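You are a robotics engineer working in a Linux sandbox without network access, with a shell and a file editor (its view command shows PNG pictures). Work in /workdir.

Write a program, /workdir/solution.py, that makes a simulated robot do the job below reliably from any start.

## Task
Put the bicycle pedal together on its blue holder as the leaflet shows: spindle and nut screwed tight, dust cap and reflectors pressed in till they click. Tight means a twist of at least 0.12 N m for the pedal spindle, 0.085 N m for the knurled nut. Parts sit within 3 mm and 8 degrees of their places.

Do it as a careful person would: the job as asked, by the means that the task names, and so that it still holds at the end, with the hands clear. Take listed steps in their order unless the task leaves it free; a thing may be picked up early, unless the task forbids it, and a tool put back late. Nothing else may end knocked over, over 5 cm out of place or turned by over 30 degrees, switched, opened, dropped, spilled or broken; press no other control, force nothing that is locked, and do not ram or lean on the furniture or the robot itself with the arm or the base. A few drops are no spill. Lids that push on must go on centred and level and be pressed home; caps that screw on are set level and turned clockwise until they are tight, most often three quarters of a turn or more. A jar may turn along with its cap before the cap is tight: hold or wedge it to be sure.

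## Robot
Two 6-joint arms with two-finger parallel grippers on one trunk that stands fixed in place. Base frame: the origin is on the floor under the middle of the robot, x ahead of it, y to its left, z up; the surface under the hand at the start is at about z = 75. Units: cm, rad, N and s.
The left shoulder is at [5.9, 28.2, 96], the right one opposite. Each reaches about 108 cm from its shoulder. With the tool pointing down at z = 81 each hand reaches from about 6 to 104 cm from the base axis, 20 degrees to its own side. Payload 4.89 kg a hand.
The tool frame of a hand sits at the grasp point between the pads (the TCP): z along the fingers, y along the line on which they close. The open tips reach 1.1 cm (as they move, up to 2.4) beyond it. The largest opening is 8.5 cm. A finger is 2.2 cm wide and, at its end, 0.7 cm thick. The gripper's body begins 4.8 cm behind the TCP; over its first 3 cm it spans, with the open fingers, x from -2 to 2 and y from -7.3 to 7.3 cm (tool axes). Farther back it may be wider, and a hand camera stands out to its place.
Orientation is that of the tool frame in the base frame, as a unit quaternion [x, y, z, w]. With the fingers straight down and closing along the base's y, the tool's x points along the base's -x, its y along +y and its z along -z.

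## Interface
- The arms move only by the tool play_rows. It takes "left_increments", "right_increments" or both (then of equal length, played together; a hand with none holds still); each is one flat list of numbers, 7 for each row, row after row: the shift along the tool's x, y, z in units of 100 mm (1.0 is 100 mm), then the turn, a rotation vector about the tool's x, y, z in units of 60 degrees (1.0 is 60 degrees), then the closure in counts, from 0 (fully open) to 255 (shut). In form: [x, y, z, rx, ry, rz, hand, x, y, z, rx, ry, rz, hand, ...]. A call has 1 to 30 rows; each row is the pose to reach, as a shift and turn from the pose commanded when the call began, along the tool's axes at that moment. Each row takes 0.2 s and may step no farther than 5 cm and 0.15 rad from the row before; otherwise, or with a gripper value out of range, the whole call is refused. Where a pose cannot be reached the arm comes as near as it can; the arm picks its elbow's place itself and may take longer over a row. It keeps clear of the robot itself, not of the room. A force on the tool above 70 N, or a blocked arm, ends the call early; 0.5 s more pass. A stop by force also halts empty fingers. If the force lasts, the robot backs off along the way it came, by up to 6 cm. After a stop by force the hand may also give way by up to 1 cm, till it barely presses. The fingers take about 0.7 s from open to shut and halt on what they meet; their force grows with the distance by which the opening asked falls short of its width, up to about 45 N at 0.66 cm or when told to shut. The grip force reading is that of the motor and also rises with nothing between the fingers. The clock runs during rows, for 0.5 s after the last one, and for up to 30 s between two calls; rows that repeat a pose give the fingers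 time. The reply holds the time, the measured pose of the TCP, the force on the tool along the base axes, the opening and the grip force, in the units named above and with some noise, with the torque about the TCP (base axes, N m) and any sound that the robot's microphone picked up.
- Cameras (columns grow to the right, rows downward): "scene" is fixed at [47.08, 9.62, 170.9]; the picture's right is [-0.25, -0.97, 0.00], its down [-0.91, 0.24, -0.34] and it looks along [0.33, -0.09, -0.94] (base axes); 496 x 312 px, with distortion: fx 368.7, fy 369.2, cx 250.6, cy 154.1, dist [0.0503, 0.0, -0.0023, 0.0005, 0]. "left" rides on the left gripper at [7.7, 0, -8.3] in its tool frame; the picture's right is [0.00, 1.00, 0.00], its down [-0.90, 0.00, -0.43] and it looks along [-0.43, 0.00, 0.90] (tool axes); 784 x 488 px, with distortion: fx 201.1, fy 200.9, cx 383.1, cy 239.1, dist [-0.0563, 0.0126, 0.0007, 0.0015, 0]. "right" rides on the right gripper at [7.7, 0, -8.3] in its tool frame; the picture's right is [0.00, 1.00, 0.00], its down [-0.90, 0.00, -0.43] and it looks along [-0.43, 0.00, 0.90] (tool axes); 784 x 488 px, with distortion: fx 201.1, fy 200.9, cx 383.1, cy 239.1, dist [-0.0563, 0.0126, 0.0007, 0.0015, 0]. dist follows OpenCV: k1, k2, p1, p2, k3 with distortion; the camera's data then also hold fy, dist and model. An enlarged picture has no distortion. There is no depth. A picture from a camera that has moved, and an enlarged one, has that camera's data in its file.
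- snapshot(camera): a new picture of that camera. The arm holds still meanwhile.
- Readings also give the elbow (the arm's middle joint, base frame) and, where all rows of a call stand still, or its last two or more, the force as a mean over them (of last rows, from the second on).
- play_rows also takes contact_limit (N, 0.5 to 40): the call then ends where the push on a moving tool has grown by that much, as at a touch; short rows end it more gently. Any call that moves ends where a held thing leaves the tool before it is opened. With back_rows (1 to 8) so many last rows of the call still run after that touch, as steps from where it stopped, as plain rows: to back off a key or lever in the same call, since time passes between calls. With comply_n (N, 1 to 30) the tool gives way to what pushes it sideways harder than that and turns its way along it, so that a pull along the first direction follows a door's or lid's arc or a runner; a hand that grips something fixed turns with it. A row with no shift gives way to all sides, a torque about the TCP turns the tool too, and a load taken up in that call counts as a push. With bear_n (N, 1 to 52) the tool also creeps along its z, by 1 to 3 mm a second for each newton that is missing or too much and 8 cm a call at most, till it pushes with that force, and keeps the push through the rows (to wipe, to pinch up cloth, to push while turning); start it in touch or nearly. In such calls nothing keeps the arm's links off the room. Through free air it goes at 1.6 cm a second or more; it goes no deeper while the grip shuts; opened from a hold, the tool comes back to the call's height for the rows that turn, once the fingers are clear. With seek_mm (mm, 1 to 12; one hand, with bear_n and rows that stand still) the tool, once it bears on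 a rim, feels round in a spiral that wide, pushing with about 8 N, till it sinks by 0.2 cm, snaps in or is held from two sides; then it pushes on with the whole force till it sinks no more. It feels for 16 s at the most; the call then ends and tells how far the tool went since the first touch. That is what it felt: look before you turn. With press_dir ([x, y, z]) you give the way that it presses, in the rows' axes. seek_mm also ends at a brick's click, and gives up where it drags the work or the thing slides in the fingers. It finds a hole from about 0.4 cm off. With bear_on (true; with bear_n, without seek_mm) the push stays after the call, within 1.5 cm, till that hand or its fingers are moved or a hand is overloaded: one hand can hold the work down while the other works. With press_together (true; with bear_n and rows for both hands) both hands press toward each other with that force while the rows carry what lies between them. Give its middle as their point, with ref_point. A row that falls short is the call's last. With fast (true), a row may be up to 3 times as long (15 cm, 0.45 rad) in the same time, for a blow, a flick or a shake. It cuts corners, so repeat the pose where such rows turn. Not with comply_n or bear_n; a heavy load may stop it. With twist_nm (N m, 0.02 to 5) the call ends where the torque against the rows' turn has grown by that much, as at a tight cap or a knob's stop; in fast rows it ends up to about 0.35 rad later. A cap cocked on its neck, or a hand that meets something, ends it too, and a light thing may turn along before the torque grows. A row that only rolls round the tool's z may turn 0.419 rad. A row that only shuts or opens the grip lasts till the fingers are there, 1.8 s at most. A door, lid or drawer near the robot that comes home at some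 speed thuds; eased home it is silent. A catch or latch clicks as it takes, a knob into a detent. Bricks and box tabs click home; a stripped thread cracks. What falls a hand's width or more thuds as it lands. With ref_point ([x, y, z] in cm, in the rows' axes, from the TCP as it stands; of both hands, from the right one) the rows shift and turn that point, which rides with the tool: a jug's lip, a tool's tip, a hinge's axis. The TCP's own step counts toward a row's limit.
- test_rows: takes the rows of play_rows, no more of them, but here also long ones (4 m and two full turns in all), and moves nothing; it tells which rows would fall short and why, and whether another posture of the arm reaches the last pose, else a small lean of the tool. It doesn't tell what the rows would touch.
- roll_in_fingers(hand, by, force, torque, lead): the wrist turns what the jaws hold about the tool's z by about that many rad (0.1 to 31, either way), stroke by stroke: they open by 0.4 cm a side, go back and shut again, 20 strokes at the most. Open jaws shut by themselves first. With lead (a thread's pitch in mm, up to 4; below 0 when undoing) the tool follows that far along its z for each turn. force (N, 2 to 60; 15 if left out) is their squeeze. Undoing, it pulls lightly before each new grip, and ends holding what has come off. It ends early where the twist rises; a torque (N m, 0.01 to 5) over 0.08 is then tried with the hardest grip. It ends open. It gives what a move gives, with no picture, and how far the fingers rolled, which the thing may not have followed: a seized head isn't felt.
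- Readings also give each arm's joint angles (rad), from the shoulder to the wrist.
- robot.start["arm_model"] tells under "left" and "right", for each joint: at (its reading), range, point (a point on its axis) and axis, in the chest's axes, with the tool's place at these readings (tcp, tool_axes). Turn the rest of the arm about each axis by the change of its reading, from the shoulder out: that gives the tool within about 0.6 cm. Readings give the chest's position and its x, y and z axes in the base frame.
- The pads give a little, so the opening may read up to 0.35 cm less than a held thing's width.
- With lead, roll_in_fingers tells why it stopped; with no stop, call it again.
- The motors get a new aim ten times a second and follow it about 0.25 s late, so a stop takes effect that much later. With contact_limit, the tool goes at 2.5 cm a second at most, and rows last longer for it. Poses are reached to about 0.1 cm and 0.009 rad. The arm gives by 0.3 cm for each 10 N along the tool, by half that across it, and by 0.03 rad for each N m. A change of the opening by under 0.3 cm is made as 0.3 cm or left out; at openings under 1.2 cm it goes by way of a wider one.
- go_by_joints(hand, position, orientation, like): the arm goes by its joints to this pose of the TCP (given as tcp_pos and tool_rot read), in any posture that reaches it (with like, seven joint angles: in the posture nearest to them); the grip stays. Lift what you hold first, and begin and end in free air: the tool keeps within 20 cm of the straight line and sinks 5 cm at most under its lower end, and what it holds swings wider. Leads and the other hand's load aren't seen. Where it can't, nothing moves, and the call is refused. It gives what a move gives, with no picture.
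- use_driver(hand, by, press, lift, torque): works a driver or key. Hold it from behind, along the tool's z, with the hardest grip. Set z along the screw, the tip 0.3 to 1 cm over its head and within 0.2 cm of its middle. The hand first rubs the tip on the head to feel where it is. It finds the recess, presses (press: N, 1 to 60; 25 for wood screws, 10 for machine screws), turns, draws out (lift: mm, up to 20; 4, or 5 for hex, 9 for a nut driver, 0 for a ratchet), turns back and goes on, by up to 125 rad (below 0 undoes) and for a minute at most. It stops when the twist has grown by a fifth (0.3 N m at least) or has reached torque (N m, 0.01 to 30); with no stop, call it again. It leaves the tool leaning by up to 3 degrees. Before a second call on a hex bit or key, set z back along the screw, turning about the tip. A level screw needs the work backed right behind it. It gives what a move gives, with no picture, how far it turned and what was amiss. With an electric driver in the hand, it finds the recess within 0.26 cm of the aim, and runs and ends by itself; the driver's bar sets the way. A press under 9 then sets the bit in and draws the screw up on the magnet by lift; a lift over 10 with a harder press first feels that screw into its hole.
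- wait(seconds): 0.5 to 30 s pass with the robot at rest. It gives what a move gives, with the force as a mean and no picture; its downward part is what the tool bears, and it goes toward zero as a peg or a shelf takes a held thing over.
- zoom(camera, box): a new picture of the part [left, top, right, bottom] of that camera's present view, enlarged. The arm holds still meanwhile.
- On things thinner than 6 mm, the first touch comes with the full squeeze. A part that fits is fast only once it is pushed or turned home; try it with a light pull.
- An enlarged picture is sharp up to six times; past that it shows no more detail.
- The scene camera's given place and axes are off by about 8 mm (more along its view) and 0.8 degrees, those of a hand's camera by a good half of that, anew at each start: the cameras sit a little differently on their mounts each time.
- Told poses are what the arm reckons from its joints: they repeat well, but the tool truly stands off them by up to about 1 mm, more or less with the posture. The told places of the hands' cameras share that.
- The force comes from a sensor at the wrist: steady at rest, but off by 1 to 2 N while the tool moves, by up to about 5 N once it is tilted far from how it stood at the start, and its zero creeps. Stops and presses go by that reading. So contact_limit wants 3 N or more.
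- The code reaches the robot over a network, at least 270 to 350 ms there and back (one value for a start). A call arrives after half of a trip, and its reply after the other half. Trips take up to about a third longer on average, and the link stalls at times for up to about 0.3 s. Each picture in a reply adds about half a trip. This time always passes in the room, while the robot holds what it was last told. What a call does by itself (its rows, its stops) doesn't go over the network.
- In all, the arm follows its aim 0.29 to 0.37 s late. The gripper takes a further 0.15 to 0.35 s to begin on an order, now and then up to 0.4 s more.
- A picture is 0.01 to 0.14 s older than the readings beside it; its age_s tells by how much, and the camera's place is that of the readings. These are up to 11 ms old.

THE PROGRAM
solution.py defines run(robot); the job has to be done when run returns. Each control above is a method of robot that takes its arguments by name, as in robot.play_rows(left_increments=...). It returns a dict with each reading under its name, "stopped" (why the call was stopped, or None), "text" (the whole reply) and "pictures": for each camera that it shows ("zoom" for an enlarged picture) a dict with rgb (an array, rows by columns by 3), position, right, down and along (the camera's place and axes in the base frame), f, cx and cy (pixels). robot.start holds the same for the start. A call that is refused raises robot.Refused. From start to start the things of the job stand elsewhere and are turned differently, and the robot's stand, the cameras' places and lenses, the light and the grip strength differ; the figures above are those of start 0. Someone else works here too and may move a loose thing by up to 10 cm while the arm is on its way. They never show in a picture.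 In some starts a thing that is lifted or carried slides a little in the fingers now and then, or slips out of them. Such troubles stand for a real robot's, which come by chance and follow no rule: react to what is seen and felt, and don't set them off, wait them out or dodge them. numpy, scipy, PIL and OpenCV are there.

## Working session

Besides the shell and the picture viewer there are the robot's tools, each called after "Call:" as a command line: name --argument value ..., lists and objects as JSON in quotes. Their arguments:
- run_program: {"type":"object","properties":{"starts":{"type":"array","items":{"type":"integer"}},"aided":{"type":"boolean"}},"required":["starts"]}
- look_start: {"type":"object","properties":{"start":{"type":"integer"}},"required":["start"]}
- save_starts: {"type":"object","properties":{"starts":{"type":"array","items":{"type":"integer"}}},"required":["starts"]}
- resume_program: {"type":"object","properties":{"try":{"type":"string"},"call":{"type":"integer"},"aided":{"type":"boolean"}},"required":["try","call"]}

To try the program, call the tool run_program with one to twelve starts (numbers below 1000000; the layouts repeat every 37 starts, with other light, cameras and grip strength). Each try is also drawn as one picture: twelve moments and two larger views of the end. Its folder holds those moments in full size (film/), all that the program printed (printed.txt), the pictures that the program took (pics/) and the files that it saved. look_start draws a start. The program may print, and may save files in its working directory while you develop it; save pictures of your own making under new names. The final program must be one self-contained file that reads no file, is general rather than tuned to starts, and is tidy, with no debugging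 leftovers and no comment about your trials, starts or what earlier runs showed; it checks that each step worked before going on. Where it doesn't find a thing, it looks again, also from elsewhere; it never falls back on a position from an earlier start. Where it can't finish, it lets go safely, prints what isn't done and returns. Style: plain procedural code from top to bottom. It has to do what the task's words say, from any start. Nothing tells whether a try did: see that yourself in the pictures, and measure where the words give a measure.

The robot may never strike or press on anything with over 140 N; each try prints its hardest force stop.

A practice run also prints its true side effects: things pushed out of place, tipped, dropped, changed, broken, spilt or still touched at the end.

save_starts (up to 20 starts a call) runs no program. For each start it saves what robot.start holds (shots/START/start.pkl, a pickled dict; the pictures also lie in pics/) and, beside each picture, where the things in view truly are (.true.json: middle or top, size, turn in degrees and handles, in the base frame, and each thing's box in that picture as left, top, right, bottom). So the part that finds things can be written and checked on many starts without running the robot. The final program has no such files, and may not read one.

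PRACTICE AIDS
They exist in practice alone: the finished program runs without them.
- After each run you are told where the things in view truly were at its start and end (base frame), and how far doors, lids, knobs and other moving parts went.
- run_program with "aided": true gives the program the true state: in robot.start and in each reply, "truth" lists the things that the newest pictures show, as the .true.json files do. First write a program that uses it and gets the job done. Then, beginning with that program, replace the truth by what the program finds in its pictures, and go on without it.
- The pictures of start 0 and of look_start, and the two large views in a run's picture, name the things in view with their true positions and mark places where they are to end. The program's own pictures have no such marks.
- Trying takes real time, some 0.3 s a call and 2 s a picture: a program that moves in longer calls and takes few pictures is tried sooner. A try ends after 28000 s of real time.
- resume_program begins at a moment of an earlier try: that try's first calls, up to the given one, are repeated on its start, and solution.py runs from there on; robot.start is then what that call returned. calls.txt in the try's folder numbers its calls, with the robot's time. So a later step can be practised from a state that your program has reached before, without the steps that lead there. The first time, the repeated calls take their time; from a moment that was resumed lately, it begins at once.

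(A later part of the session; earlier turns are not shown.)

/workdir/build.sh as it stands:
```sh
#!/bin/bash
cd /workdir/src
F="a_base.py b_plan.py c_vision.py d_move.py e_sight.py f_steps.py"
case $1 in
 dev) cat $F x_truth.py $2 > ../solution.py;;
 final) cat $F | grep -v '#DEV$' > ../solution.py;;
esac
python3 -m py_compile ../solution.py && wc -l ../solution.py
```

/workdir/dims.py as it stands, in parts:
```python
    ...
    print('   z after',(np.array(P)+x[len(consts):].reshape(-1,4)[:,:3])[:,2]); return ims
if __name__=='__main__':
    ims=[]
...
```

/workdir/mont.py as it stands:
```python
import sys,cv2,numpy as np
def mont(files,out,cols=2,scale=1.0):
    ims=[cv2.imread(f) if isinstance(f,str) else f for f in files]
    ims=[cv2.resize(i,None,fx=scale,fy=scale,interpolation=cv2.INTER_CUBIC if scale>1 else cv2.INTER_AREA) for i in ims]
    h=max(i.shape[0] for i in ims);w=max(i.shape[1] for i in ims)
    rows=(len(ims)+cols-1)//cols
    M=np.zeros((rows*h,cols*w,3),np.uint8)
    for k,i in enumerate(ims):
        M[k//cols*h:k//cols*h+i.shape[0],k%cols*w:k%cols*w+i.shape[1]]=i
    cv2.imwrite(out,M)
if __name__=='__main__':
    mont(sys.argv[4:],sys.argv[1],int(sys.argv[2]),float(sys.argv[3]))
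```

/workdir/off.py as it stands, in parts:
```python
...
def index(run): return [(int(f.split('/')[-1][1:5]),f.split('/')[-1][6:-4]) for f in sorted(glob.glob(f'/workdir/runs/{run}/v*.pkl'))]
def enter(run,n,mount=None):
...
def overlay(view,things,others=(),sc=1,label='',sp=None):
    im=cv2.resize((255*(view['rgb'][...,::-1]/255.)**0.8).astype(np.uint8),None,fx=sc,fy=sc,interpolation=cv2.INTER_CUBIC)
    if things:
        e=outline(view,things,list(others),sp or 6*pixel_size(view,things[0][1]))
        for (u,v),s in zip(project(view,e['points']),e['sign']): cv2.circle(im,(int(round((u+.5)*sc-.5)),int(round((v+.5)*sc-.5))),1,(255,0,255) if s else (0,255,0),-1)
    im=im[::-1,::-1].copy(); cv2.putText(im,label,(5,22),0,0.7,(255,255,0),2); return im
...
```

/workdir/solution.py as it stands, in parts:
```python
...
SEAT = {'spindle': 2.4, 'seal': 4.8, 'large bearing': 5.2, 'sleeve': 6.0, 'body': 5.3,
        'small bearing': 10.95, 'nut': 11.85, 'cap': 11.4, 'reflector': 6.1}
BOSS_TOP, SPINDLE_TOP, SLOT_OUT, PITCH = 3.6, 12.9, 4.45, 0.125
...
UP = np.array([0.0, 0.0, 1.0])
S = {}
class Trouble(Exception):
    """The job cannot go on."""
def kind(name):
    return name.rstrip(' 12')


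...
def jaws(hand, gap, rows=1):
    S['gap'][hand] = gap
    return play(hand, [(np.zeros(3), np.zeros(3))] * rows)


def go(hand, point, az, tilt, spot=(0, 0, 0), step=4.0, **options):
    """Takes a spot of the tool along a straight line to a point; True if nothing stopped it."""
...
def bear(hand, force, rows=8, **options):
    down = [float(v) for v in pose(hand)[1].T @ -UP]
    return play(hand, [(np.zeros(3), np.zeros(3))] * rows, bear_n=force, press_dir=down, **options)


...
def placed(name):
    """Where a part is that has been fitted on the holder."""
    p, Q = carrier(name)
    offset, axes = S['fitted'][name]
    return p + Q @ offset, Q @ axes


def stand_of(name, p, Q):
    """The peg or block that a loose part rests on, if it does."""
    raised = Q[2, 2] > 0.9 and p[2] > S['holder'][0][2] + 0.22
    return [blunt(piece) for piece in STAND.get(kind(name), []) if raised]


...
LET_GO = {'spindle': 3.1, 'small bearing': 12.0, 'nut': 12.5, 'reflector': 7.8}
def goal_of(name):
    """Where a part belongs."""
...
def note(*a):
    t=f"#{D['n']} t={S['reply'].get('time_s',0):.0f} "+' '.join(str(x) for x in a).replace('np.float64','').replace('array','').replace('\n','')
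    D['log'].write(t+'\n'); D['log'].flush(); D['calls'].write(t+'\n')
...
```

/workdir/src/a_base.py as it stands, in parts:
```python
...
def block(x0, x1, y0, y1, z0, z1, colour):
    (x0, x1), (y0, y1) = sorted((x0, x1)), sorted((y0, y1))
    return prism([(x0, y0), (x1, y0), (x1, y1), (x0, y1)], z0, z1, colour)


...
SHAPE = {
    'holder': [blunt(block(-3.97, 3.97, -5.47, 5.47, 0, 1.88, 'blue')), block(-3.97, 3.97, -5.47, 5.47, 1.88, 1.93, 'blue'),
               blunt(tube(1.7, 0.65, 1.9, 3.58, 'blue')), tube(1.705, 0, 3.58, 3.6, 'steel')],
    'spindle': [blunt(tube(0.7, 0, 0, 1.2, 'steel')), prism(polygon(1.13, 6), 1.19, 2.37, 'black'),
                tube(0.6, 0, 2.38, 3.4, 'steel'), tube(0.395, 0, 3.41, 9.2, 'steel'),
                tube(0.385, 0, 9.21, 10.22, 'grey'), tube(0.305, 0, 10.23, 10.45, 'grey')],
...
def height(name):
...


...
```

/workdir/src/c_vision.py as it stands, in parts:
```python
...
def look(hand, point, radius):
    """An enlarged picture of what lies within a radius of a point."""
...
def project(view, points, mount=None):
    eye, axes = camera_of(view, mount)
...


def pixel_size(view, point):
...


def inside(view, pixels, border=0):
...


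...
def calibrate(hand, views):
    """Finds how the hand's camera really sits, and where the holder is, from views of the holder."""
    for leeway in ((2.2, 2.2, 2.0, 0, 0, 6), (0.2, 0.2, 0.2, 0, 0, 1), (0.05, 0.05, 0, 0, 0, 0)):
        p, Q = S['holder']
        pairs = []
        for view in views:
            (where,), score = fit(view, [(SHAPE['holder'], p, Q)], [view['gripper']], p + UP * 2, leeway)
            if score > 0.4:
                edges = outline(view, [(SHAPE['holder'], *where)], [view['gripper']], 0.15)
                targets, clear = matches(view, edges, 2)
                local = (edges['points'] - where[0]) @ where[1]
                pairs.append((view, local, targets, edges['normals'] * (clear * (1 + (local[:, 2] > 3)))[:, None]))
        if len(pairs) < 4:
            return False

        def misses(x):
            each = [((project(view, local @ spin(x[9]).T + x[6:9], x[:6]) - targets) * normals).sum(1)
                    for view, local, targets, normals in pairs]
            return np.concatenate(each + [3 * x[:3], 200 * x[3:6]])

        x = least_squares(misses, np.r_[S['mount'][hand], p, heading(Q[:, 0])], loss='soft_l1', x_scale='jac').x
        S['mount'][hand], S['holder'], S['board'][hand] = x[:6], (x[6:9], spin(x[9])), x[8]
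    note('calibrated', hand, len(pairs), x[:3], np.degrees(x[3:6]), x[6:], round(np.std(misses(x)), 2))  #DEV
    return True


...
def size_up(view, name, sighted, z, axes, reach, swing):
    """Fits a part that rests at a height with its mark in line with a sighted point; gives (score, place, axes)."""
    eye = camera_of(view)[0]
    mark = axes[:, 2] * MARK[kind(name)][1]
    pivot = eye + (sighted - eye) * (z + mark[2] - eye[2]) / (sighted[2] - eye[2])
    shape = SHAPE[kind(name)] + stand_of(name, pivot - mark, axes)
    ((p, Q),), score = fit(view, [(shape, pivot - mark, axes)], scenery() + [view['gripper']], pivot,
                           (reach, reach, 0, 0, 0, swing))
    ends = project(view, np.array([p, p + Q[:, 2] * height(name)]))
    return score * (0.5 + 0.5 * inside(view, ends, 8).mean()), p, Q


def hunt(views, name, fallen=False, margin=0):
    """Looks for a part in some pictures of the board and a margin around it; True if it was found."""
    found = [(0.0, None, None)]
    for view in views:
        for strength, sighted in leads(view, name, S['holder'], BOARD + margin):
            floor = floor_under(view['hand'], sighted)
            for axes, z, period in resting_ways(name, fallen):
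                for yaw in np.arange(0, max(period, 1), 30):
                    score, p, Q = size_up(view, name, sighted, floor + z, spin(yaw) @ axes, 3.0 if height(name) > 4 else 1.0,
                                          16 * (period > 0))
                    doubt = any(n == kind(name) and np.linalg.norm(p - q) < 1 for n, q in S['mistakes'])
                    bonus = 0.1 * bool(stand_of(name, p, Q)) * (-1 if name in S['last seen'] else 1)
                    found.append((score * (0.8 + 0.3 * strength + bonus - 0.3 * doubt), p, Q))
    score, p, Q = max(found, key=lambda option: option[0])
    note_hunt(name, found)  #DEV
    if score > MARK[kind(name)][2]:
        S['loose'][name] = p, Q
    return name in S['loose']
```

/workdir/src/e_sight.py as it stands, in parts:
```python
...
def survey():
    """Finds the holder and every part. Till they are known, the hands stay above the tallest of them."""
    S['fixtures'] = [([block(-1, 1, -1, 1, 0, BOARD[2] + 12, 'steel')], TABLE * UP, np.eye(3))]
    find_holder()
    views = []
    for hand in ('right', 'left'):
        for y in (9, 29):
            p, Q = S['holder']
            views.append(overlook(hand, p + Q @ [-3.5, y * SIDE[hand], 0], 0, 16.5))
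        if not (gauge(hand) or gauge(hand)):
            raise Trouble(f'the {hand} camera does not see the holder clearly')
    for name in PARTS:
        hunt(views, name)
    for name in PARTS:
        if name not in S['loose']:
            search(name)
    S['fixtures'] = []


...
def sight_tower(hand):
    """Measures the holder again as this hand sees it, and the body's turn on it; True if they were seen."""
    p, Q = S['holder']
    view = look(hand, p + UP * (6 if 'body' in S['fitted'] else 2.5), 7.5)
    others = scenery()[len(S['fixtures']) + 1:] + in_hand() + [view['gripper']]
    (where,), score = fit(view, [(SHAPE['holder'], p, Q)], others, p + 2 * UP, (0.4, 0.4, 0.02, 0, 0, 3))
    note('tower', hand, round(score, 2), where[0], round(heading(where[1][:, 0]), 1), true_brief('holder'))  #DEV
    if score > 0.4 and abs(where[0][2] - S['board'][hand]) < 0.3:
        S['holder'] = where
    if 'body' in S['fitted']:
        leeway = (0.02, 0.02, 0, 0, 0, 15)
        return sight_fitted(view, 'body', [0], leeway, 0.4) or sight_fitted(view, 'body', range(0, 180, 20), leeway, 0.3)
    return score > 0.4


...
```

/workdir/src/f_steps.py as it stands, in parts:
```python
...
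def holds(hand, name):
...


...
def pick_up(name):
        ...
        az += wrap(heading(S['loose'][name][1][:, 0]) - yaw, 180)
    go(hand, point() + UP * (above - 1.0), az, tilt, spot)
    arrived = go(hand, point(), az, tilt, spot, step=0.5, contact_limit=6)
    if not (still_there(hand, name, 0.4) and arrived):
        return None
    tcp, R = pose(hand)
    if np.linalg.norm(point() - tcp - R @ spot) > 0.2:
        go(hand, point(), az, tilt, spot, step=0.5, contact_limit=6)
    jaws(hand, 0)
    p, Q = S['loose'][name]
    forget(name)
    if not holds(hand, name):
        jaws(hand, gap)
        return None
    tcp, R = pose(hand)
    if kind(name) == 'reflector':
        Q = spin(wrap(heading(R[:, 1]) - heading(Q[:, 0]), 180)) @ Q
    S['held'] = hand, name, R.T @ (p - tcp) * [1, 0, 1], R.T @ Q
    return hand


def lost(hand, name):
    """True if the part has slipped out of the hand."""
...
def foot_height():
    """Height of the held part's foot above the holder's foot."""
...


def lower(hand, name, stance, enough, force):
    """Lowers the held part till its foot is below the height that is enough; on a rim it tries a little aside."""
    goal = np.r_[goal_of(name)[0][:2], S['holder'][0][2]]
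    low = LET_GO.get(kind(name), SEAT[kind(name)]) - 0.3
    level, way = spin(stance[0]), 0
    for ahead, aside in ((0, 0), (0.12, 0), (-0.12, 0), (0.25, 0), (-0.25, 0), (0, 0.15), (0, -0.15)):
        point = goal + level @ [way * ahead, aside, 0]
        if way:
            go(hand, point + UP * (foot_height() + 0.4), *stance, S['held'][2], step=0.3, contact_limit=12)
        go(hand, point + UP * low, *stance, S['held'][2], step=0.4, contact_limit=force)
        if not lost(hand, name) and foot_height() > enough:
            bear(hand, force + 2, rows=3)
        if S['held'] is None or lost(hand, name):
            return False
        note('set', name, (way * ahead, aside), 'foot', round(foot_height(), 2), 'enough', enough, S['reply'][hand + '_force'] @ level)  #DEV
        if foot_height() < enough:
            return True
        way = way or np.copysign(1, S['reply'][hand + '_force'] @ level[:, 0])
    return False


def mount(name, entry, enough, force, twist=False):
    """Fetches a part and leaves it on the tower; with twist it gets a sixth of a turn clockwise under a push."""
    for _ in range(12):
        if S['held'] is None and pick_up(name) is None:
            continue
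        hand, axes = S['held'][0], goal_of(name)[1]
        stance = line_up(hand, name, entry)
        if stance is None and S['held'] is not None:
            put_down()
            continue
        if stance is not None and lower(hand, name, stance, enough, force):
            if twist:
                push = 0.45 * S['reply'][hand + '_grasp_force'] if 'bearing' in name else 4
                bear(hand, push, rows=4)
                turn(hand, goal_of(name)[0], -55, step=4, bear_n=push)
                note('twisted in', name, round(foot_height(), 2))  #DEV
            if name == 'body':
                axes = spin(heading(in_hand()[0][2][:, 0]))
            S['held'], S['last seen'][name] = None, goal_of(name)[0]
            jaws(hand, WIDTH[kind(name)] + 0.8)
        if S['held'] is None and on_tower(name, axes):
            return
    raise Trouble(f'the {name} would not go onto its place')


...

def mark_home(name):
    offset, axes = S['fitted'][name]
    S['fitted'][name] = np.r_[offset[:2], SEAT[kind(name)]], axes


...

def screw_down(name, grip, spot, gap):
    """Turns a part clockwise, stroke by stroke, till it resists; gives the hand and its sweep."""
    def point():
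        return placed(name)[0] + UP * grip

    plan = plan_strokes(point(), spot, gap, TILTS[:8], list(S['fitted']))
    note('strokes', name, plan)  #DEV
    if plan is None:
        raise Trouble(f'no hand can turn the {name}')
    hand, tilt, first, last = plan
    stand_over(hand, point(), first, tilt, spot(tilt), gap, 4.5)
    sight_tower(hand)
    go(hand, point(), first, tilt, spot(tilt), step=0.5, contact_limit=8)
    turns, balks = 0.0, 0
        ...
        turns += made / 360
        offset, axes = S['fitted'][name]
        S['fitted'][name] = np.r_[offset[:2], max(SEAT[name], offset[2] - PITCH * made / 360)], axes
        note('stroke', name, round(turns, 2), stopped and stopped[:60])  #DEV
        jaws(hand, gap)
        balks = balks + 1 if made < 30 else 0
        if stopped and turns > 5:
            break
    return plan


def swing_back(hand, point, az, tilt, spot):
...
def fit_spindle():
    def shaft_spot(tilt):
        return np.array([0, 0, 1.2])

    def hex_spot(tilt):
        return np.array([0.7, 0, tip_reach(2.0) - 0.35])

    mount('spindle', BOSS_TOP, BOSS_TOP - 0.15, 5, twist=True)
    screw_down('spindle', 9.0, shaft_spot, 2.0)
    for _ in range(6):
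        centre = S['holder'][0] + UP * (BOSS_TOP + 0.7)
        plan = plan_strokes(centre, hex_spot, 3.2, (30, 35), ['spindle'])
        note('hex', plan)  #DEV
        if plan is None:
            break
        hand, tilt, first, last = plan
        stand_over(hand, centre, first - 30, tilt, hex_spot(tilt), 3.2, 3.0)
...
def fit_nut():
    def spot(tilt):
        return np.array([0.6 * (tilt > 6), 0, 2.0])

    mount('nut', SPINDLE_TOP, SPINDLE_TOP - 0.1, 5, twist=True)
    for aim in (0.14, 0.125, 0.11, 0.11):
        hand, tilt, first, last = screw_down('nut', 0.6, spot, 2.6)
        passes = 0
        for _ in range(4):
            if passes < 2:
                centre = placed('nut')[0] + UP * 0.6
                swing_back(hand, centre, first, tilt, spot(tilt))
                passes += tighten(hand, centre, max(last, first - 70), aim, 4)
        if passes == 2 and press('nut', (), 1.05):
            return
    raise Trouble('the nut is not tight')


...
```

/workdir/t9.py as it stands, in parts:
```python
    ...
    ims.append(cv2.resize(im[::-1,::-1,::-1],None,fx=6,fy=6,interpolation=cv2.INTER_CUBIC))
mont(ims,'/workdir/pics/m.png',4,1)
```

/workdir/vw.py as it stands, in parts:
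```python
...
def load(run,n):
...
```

```bash
cd /workdir/src; cp -r /workdir/src /workdir/dev/src_024; python3 - <<'EOF'
import re
def sub(f,a,b,n=1):
    s=open(f).read(); assert a in s,(f,a); open(f,'w').write(s.replace(a,b) if n==0 else s.replace(a,b,n))
# holder height stays as this hand's camera was gauged
sub('e_sight.py',"""    p, Q = S['holder']
    view = look(hand, p + UP * (6 if""","""    p, Q = S['holder'] = np.r_[S['holder'][0][:2], S['board'][hand]], S['holder'][1]
    view = look(hand, p + UP * (6 if""")
sub('e_sight.py',"(0.4, 0.4, 0.02, 0, 0, 3))","(0.4, 0.4, 0, 0, 0, 3))")
sub('e_sight.py',"    if score > 0.4 and abs(where[0][2] - S['board'][hand]) < 0.3:\n","    if score > 0.4:\n")
# stand prior
sub('c_vision.py',"""    return score * (0.5 + 0.5 * inside(view, ends, 8).mean()), p, Q
""","""    expected = 0.12 * bool(stand_of(name, p, Q)) * (-1 if name in S['last seen'] else 1)
    return score * (0.5 + 0.5 * inside(view, ends, 8).mean()) * (1 + expected), p, Q
""")
sub('c_vision.py',"""                    bonus = 0.1 * bool(stand_of(name, p, Q)) * (-1 if name in S['last seen'] else 1)
                    found.append((score * (0.8 + 0.3 * strength + bonus - 0.3 * doubt), p, Q))""","""                    found.append((score * (0.8 + 0.3 * strength - 0.3 * doubt), p, Q))""")
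s=open('f_steps.py').read()
a=s.index('def lower('); b=s.index('def mount(')
s=s[:a]+'''def lower(hand, name, stance, enough, force):
    """Lowers the held part till its foot is below the height that is enough; on a rim it feels for the way in."""
    low = S['holder'][0][2] + LET_GO.get(kind(name), SEAT[kind(name)]) - 0.3
    for feel in (False, True, True, True):
        if feel:
            bear(hand, 8, rows=2, seek_mm=3)
        else:
            go(hand, np.r_[goal_of(name)[0][:2], low], *stance, S['held'][2], step=0.4, contact_limit=force)
        if lost(hand, name):
            return False
        note('set', name, feel, 'foot', round(foot_height(), 2), 'enough', enough, S['reply'][hand + '_force'])  #DEV
        if foot_height() < enough:
            return True
    return False


'''+s[b:]
s=s.replace('''def screw_down(name, grip, spot, gap):
    """Turns a part clockwise, stroke by stroke, till it resists; gives the hand and its sweep."""
    def point():
        return placed(name)[0] + UP * grip

    plan''','''def screw_down(name, grip, spot, gap):
    """Takes a part at a height above its seat and turns it, stroke by stroke, till it resists; gives the hand and sweep."""
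    def point():
        return goal_of(name)[0] + UP * grip

    plan''')
s=s.replace('''        jaws(hand, 0)
        if not holds(hand, name):
            jaws(hand, gap)
            raise Trouble(f'the {name} is not where it was set')
''','''        jaws(hand, 0)
        if not holds(hand, name):
            jaws(hand, gap)
            return None
''')
s=s.replace('''        offset, axes = S['fitted'][name]
        S['fitted'][name] = np.r_[offset[:2], max(SEAT[name], offset[2] - PITCH * made / 360)], axes
        note('stroke\'''','''        note('stroke\'''')
s=s.replace('''            break
    return plan
''','''            break
    mark_home(name)
    return plan
''')
s=s.replace("screw_down('spindle', 9.0, shaft_spot, 2.0)","screw_down('spindle', 9.3, shaft_spot, 2.0)")
s=s.replace('''        hand, tilt, first, last = screw_down('nut', 0.6, spot, 2.6)
        passes = 0
''','''        plan = screw_down('nut', 0.6, spot, 2.6)
        if plan is None:
            continue
        hand, tilt, first, last = plan
        passes = 0
''')
open('f_steps.py','w').write(s)
EOF
cd /workdir; ./build.sh final; grep -n "note\|DEV" solution.py | head
```

```text
1465 ../solution.py
985:    """Checks how the held part sits between the fingers, and takes note if it has slid."""
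```

Call:
run_program --starts '[39,44,52,53]'

```text
start 39: the program ran to its end; ended at 809 s after 431 calls; force stops 0; side effects: none; picture: runs/028_start39/film.png
truly, at the start (base frame, cm): seal ring middle [78.0, 26.0, 77.4], turned -90.0 degrees; large bearing middle [87.0, 33.0, 77.4], turned -90.0 degrees; spacer sleeve middle [96.1, 0.6, 78.7], turned 126.0 degrees; pedal body middle [99.9, -12.2, 79.2], turned 108.0 degrees; small bearing middle [78.0, -9.0, 77.4], turned -90.0 degrees; pedal spindle middle [87.0, 19.0, 82.0], turned -90.0 degrees; knurled nut middle [78.0, -17.0, 77.2], turned -90.0 degrees; dust cap middle [72.1, 4.4, 77.2], turned -85.0 degrees; pedal reflector middle [87.5, -26.0, 79.1], turned -90.0 degrees; pedal reflector middle [92.5, -26.0, 79.1], turned -90.0 degrees; pedal holder middle [84.0, 4.0, 78.0], turned -90.0 degrees; pedal project board middle [84.0, 4.0, 76.7], turned -90.0 degrees
truly, at the end (base frame, cm): seal ring middle [84.1, 4.0, 81.2], turned -105.0 degrees; large bearing middle [84.1, 4.0, 81.8], turned -98.0 degrees; spacer sleeve middle [84.1, 4.0, 84.6], turned 154.0 degrees; pedal body middle [84.0, 4.0, 84.6], turned 89.0 degrees; small bearing middle [84.1, 4.0, 87.6], turned -115.0 degrees; pedal spindle middle [84.1, 4.0, 83.9], turned -60.0 degrees; knurled nut middle [84.1, 4.0, 88.5], turned -40.0 degrees; dust cap middle [84.0, 3.9, 88.6], turned -161.0 degrees; pedal reflector middle [84.1, 8.4, 84.9], turned -91.0 degrees; pedal reflector middle [83.9, -0.4, 84.7], turned -91.0 degrees
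The pedal is assembled.

start 44: the program ran to its end; ended at 416 s after 199 calls; force stops 0; side effects: none; picture: runs/028_start44/film.png
truly, at the start (base frame, cm): seal ring middle [78.0, 31.0, 77.4], turned -90.0 degrees; large bearing middle [87.0, 38.0, 77.4], turned -90.0 degrees; spacer sleeve middle [92.2, 12.4, 78.7], turned 166.0 degrees; pedal body middle [96.1, -10.9, 79.2], turned 46.0 degrees; small bearing middle [78.0, -4.0, 77.4], turned -90.0 degrees; pedal spindle middle [87.0, 24.0, 82.0], turned -90.0 degrees; knurled nut middle [78.0, -12.0, 77.2], turned -90.0 degrees; dust cap middle [72.8, -13.4, 77.2], turned 50.0 degrees; pedal reflector middle [87.5, -21.0, 79.1], turned -90.0 degrees; pedal reflector middle [92.5, -21.0, 79.1], turned -90.0 degrees; pedal holder middle [84.0, 9.0, 78.0], turned -90.0 degrees; pedal project board middle [84.0, 9.0, 76.7], turned -90.0 degrees
truly, at the end (base frame, cm): seal ring middle [83.9, 9.0, 81.2], turned -64.0 degrees; large bearing middle [83.9, 9.0, 81.8], turned -107.0 degrees; spacer sleeve middle [95.0, 14.0, 76.9], turned 116.0 degrees; pedal body middle [96.1, -10.9, 79.2], turned 46.0 degrees; small bearing middle [78.0, -4.0, 77.4], turned -90.0 degrees; pedal spindle middle [83.9, 9.0, 83.9], turned -59.0 degrees; knurled nut middle [78.0, -12.0, 77.2], turned -90.0 degrees; dust cap middle [72.8, -13.4, 77.2], turned 50.0 degrees; pedal reflector middle [87.5, -21.0, 79.1], turned -90.0 degrees; pedal reflector middle [92.5, -21.0, 79.1], turned -90.0 degrees
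Stopped: no hand can bring the sleeve from where it is to its place. Not done: sleeve, body, small bearing, nut, dust cap, body in line, first reflector, second reflector, last check of the body.

start 52: the program ran to its end; ended at 904 s after 442 calls; force stops 0; side effects: none; picture: runs/028_start52/film.png
truly, at the start (base frame, cm): seal ring middle [78.0, 31.0, 77.4], turned -90.0 degrees; large bearing middle [87.0, 38.0, 77.4], turned -90.0 degrees; spacer sleeve middle [88.8, 30.8, 78.7], turned 160.0 degrees; pedal body middle [85.3, -3.7, 79.2], turned -83.0 degrees; small bearing middle [78.0, -4.0, 77.4], turned -90.0 degrees; pedal spindle middle [87.0, 24.0, 82.0], turned -90.0 degrees; knurled nut middle [78.0, -12.0, 77.2], turned -90.0 degrees; dust cap middle [74.1, -2.9, 77.2], turned -14.0 degrees; pedal reflector middle [87.5, -21.0, 79.1], turned -90.0 degrees; pedal reflector middle [92.5, -21.0, 79.1], turned -90.0 degrees; pedal holder middle [84.0, 9.0, 78.0], turned -90.0 degrees; pedal project board middle [84.0, 9.0, 76.7], turned -90.0 degrees
truly, at the end (base frame, cm): seal ring middle [84.2, 9.0, 81.2], turned -105.0 degrees; large bearing middle [84.2, 9.0, 81.8], turned -96.0 degrees; spacer sleeve middle [84.2, 9.0, 84.6], turned 156.0 degrees; pedal body middle [84.2, 9.0, 84.6], turned -90.0 degrees; small bearing middle [84.1, 9.1, 87.6], turned -115.0 degrees; pedal spindle middle [84.1, 9.0, 83.9], turned -60.0 degrees; knurled nut middle [84.1, 9.0, 88.5], turned -35.0 degrees; dust cap middle [84.2, 9.0, 88.6], turned -17.0 degrees; pedal reflector middle [84.1, 4.6, 84.8], turned -90.0 degrees; pedal reflector middle [84.2, 13.4, 84.8], turned -90.0 degrees
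The pedal is assembled.

start 53: the program ran to its end; ended at 861 s after 427 calls; force stops 0; side effects: none; picture: runs/028_start53/film.png
truly, at the start (base frame, cm): seal ring middle [83.0, 31.0, 77.4], turned -90.0 degrees; large bearing middle [92.0, 38.0, 77.4], turned -90.0 degrees; spacer sleeve middle [96.1, 24.7, 78.7], turned 93.0 degrees; pedal body middle [98.5, -10.9, 79.2], turned 178.0 degrees; small bearing middle [83.0, -4.0, 77.4], turned -90.0 degrees; pedal spindle middle [92.0, 24.0, 82.0], turned -90.0 degrees; knurled nut middle [83.0, -12.0, 77.2], turned -90.0 degrees; dust cap middle [76.9, -7.4, 77.2], turned -123.0 degrees; pedal reflector middle [92.5, -21.0, 79.1], turned -90.0 degrees; pedal reflector middle [97.5, -21.0, 79.1], turned -90.0 degrees
truly, at the end (base frame, cm): seal ring middle [88.9, 9.0, 81.2], turned -105.0 degrees; large bearing middle [88.9, 9.0, 81.8], turned -97.0 degrees; spacer sleeve middle [88.9, 9.0, 84.6], turned 84.0 degrees; pedal body middle [89.0, 9.0, 84.5], turned -92.0 degrees; small bearing middle [88.9, 9.0, 87.6], turned -105.0 degrees; pedal spindle middle [88.9, 9.0, 83.9], turned -87.0 degrees; knurled nut middle [88.9, 9.0, 88.5], turned -29.0 degrees; dust cap middle [89.0, 9.0, 88.6], turned -123.0 degrees; pedal reflector middle [89.1, 13.5, 84.8], turned -92.0 degrees; pedal reflector middle [88.8, 4.6, 84.8], turned -92.0 degrees
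The pedal is assembled.
```

```bash
cd /workdir/runs; ls 028_start44; sed -n '150,200p' 028_start44/calls.txt | cut -c1-150; for r in 023_* 024_*; do grep -h "pressed \(cap\|refl\)" $r/log.txt | sed -E 's/.*pressed ([a-z]+).*\) (.*)/\1 \2/' | tr '\n' ';'; echo; done
```

```text
calls.txt
film
film.png
pics
printed.txt
solution.py
150 324.3 s zoom
151 328.2 s play_rows
152 330.2 s play_rows
153 330.6 s zoom
154 333.1 s play_rows
155 335.0 s play_rows
156 335.3 s zoom
157 337.3 s play_rows
158 339.4 s play_rows
159 342.3 s play_rows
160 342.6 s zoom
161 343.4 s zoom
162 345.1 s play_rows
163 350.6 s play_rows
164 352.4 s play_rows
165 356.2 s play_rows
166 358.8 s play_rows
167 360.6 s play_rows
168 361.9 s play_rows
169 362.3 s zoom
170 364.5 s play_rows
171 365.8 s play_rows
172 370.0 s play_rows
173 371.8 s play_rows
174 374.4 s play_rows
175 377.0 s play_rows
176 379.6 s play_rows
177 383.1 s play_rows
178 384.3 s play_rows
179 385.6 s play_rows
180 386.8 s play_rows
181 388.6 s play_rows
182 390.4 s play_rows
183 392.2 s play_rows
184 392.7 s zoom
185 394.2 s play_rows
186 396.5 s play_rows
187 396.8 s zoom
188 398.7 s play_rows
189 400.6 s play_rows
190 402.3 s play_rows
191 403.5 s play_rows
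192 403.8 s zoom
193 406.2 s play_rows
194 407.4 s play_rows
195 407.7 s zoom
196 408.4 s zoom
197 410.5 s play_rows
198 410.9 s zoom
199 416.1 s play_rows
cap -0.08 True;
cap -0.04 True;reflector -0.13 True;
cap 0.07 True;reflector -0.06 True;reflector 0.19 True;


cap -0.09 True;reflector -0.1 True;
cap -0.06 True;
cap 0.01 True;
cap -0.13 True;reflector -0.0 True;reflector -0.0 True;
cap -0.11 True;reflector -0.21 True;reflector -0.0 True;
cap 0.02 True;reflector -0.04 True;reflector -0.16 True;
cap -0.17 True;reflector -0.28 True;

cap 0.04 True;
cap -0.04 True;reflector -0.21 True;reflector 0.06 True;

cap 0.03 True;reflector -0.14 True;reflector -0.08 True;
cap -0.04 True;reflector -0.15 True;reflector -0.1 True;

cap -0.12 True;reflector -0.14 True;
```

View /workdir/runs/028_start44/film.png

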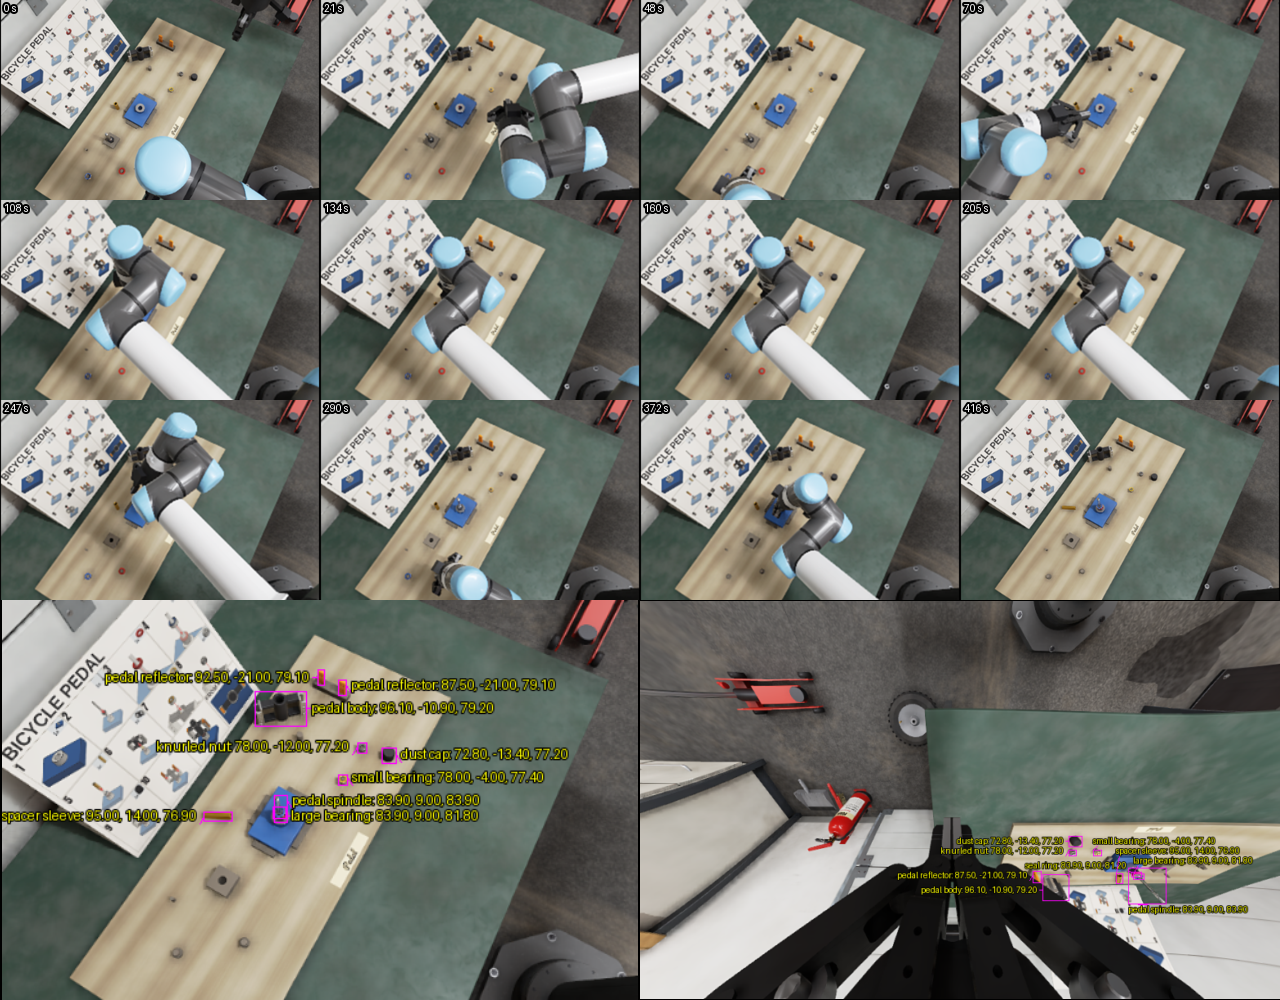

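```bash
cd /workdir; cat > dd.py <<'EOF'
# drop data access
from off import *
import ast,re
def cases():
    out=[]
    for r in sorted(glob.glob('/workdir/runs/02[56]_*')):
        run=r.split('/')[-1]; idx=index(run)
        for l in open(r+'/log.txt'):
            m=re.match(r'#(\d+) t=\d+ LANDED (.*?) (\{.*)',l)
            if m:
                n=int(m[1]); far=max(k for k,t in idx if k<=n); near=[k for k,t in idx if k>n][:3]
                out.append(dict(run=run,name=m[2],t=ast.literal_eval(m[3]),far=far,near=near))
    return out
def crop(c,k,r,size=300):
    d=enter(c['run'],k); v=d['view']; ctr=np.array(c['t']['centre']); u=project(v,ctr); h=r/pixel_size(v,ctr)
    M=np.array([[1,0,-(u[0]-h)],[0,1,-(u[1]-h)]])*size/(2*h)
    im=cv2.warpAffine((255*(d['pic']['rgb'][...,::-1]/255.)**0.8).astype(np.uint8),M,(size,size),flags=cv2.INTER_CUBIC)[::-1,::-1].copy()
    cv2.putText(im,f"{c['run'][9:]} {c['name'][:7]} t{c['t']['tilt']}",(3,16),0,0.55,(255,0,255),2); return im
if __name__=='__main__':
    C=cases(); ims=[]
    for a in sys.argv[1:]:
        s,nm=a.split(':'); c=next(c for c in C if c['run'].endswith('start'+s) and c['name'].startswith(nm.replace('_',' ')))
        ims+=[crop(c,k,max(1.8,0.7*height(c['name'])),230) for k in c['near']]
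    mont(ims,'/workdir/pics/m.png',6,1)
EOF
python3 dd.py 43:reflector_1 7:reflector_2 37:reflector_1 48:reflector_1 40:reflector_1 41:reflector_1 45:nut 37:nut 48:nut 50:nut 40:seal 37:seal
```

```text
(no output)
```

View /workdir/pics/m.png

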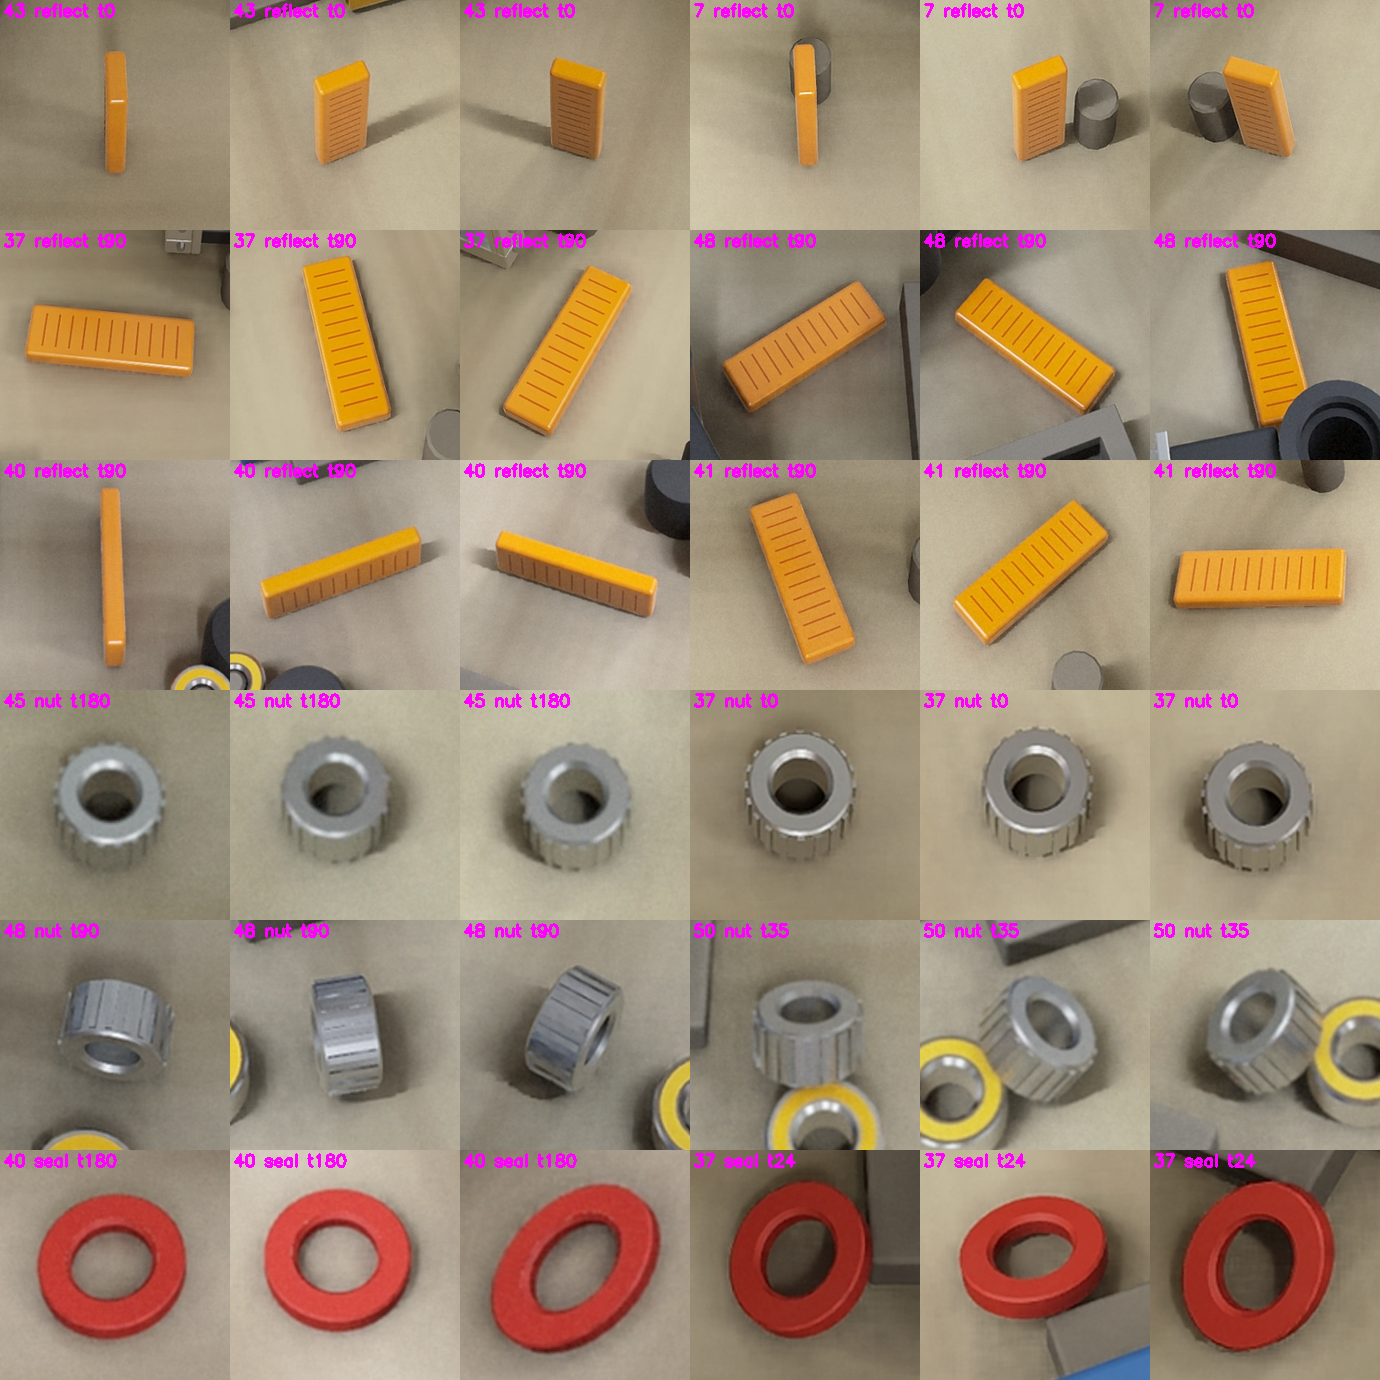

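```bash
cd /workdir; python3 - <<'EOF'
from dd import *
C=cases(); ims=[]
for a in '40:seal 41:seal 45:seal 50:seal 48:seal 43:seal 38:seal 37:seal 45:large 43:large 41:small 45:small'.split():
    s,nm=a.split(':'); c=next(c for c in C if c['run'].endswith('start'+s) and c['name'].startswith(nm))
    ims+=[crop(c,c['near'][1],1.5,330)]
mont(ims,'/workdir/pics/m.png',4,1)
EOF
ls pics | head -50
```

```text
m.png
m1.png
m2.png
```

View /workdir/pics/m.png

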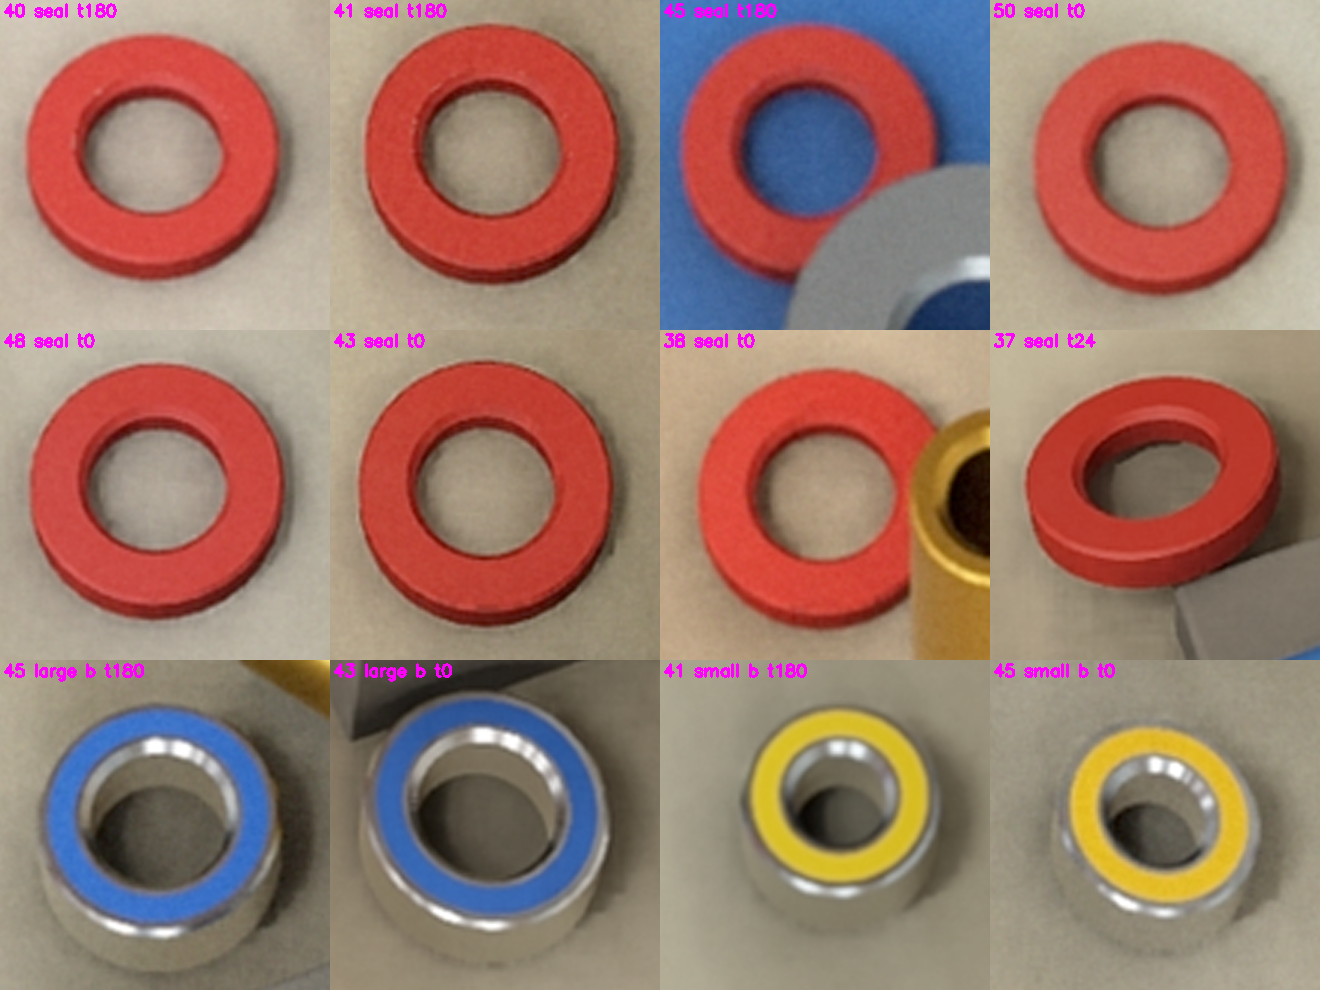

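```bash
cd /workdir; python3 - <<'EOF'
from dd import *
run='025_start37'
ids=[n for n,t in index(run) if t=='gauge']
st=pickle.load(open(f'runs/{run}/s0041.pkl','rb'))
views=[enter(run,n,st['mount'])['view'] for n in ids]
S['holder']=st['holder']; p,Q=st['holder']
F=[block(3.97+.1,3.97+.9,-3.3,3.3,0,0.9,'grey'),block(-4.07,-4.87,-3.3,3.3,0,0.9,'grey'),block(-2.4,2.4,5.57,6.37,0,0.9,'grey'),block(-2.4,2.4,-5.57,-6.37,0,0.9,'grey')]
ims=[overlay(v,[(F,p,Q)],[(SHAPE['holder'],p,Q)]) for v in views[:4]]
mont(ims,'/workdir/pics/m.png',2,0.9)
EOF
```

```text
(no output)
```

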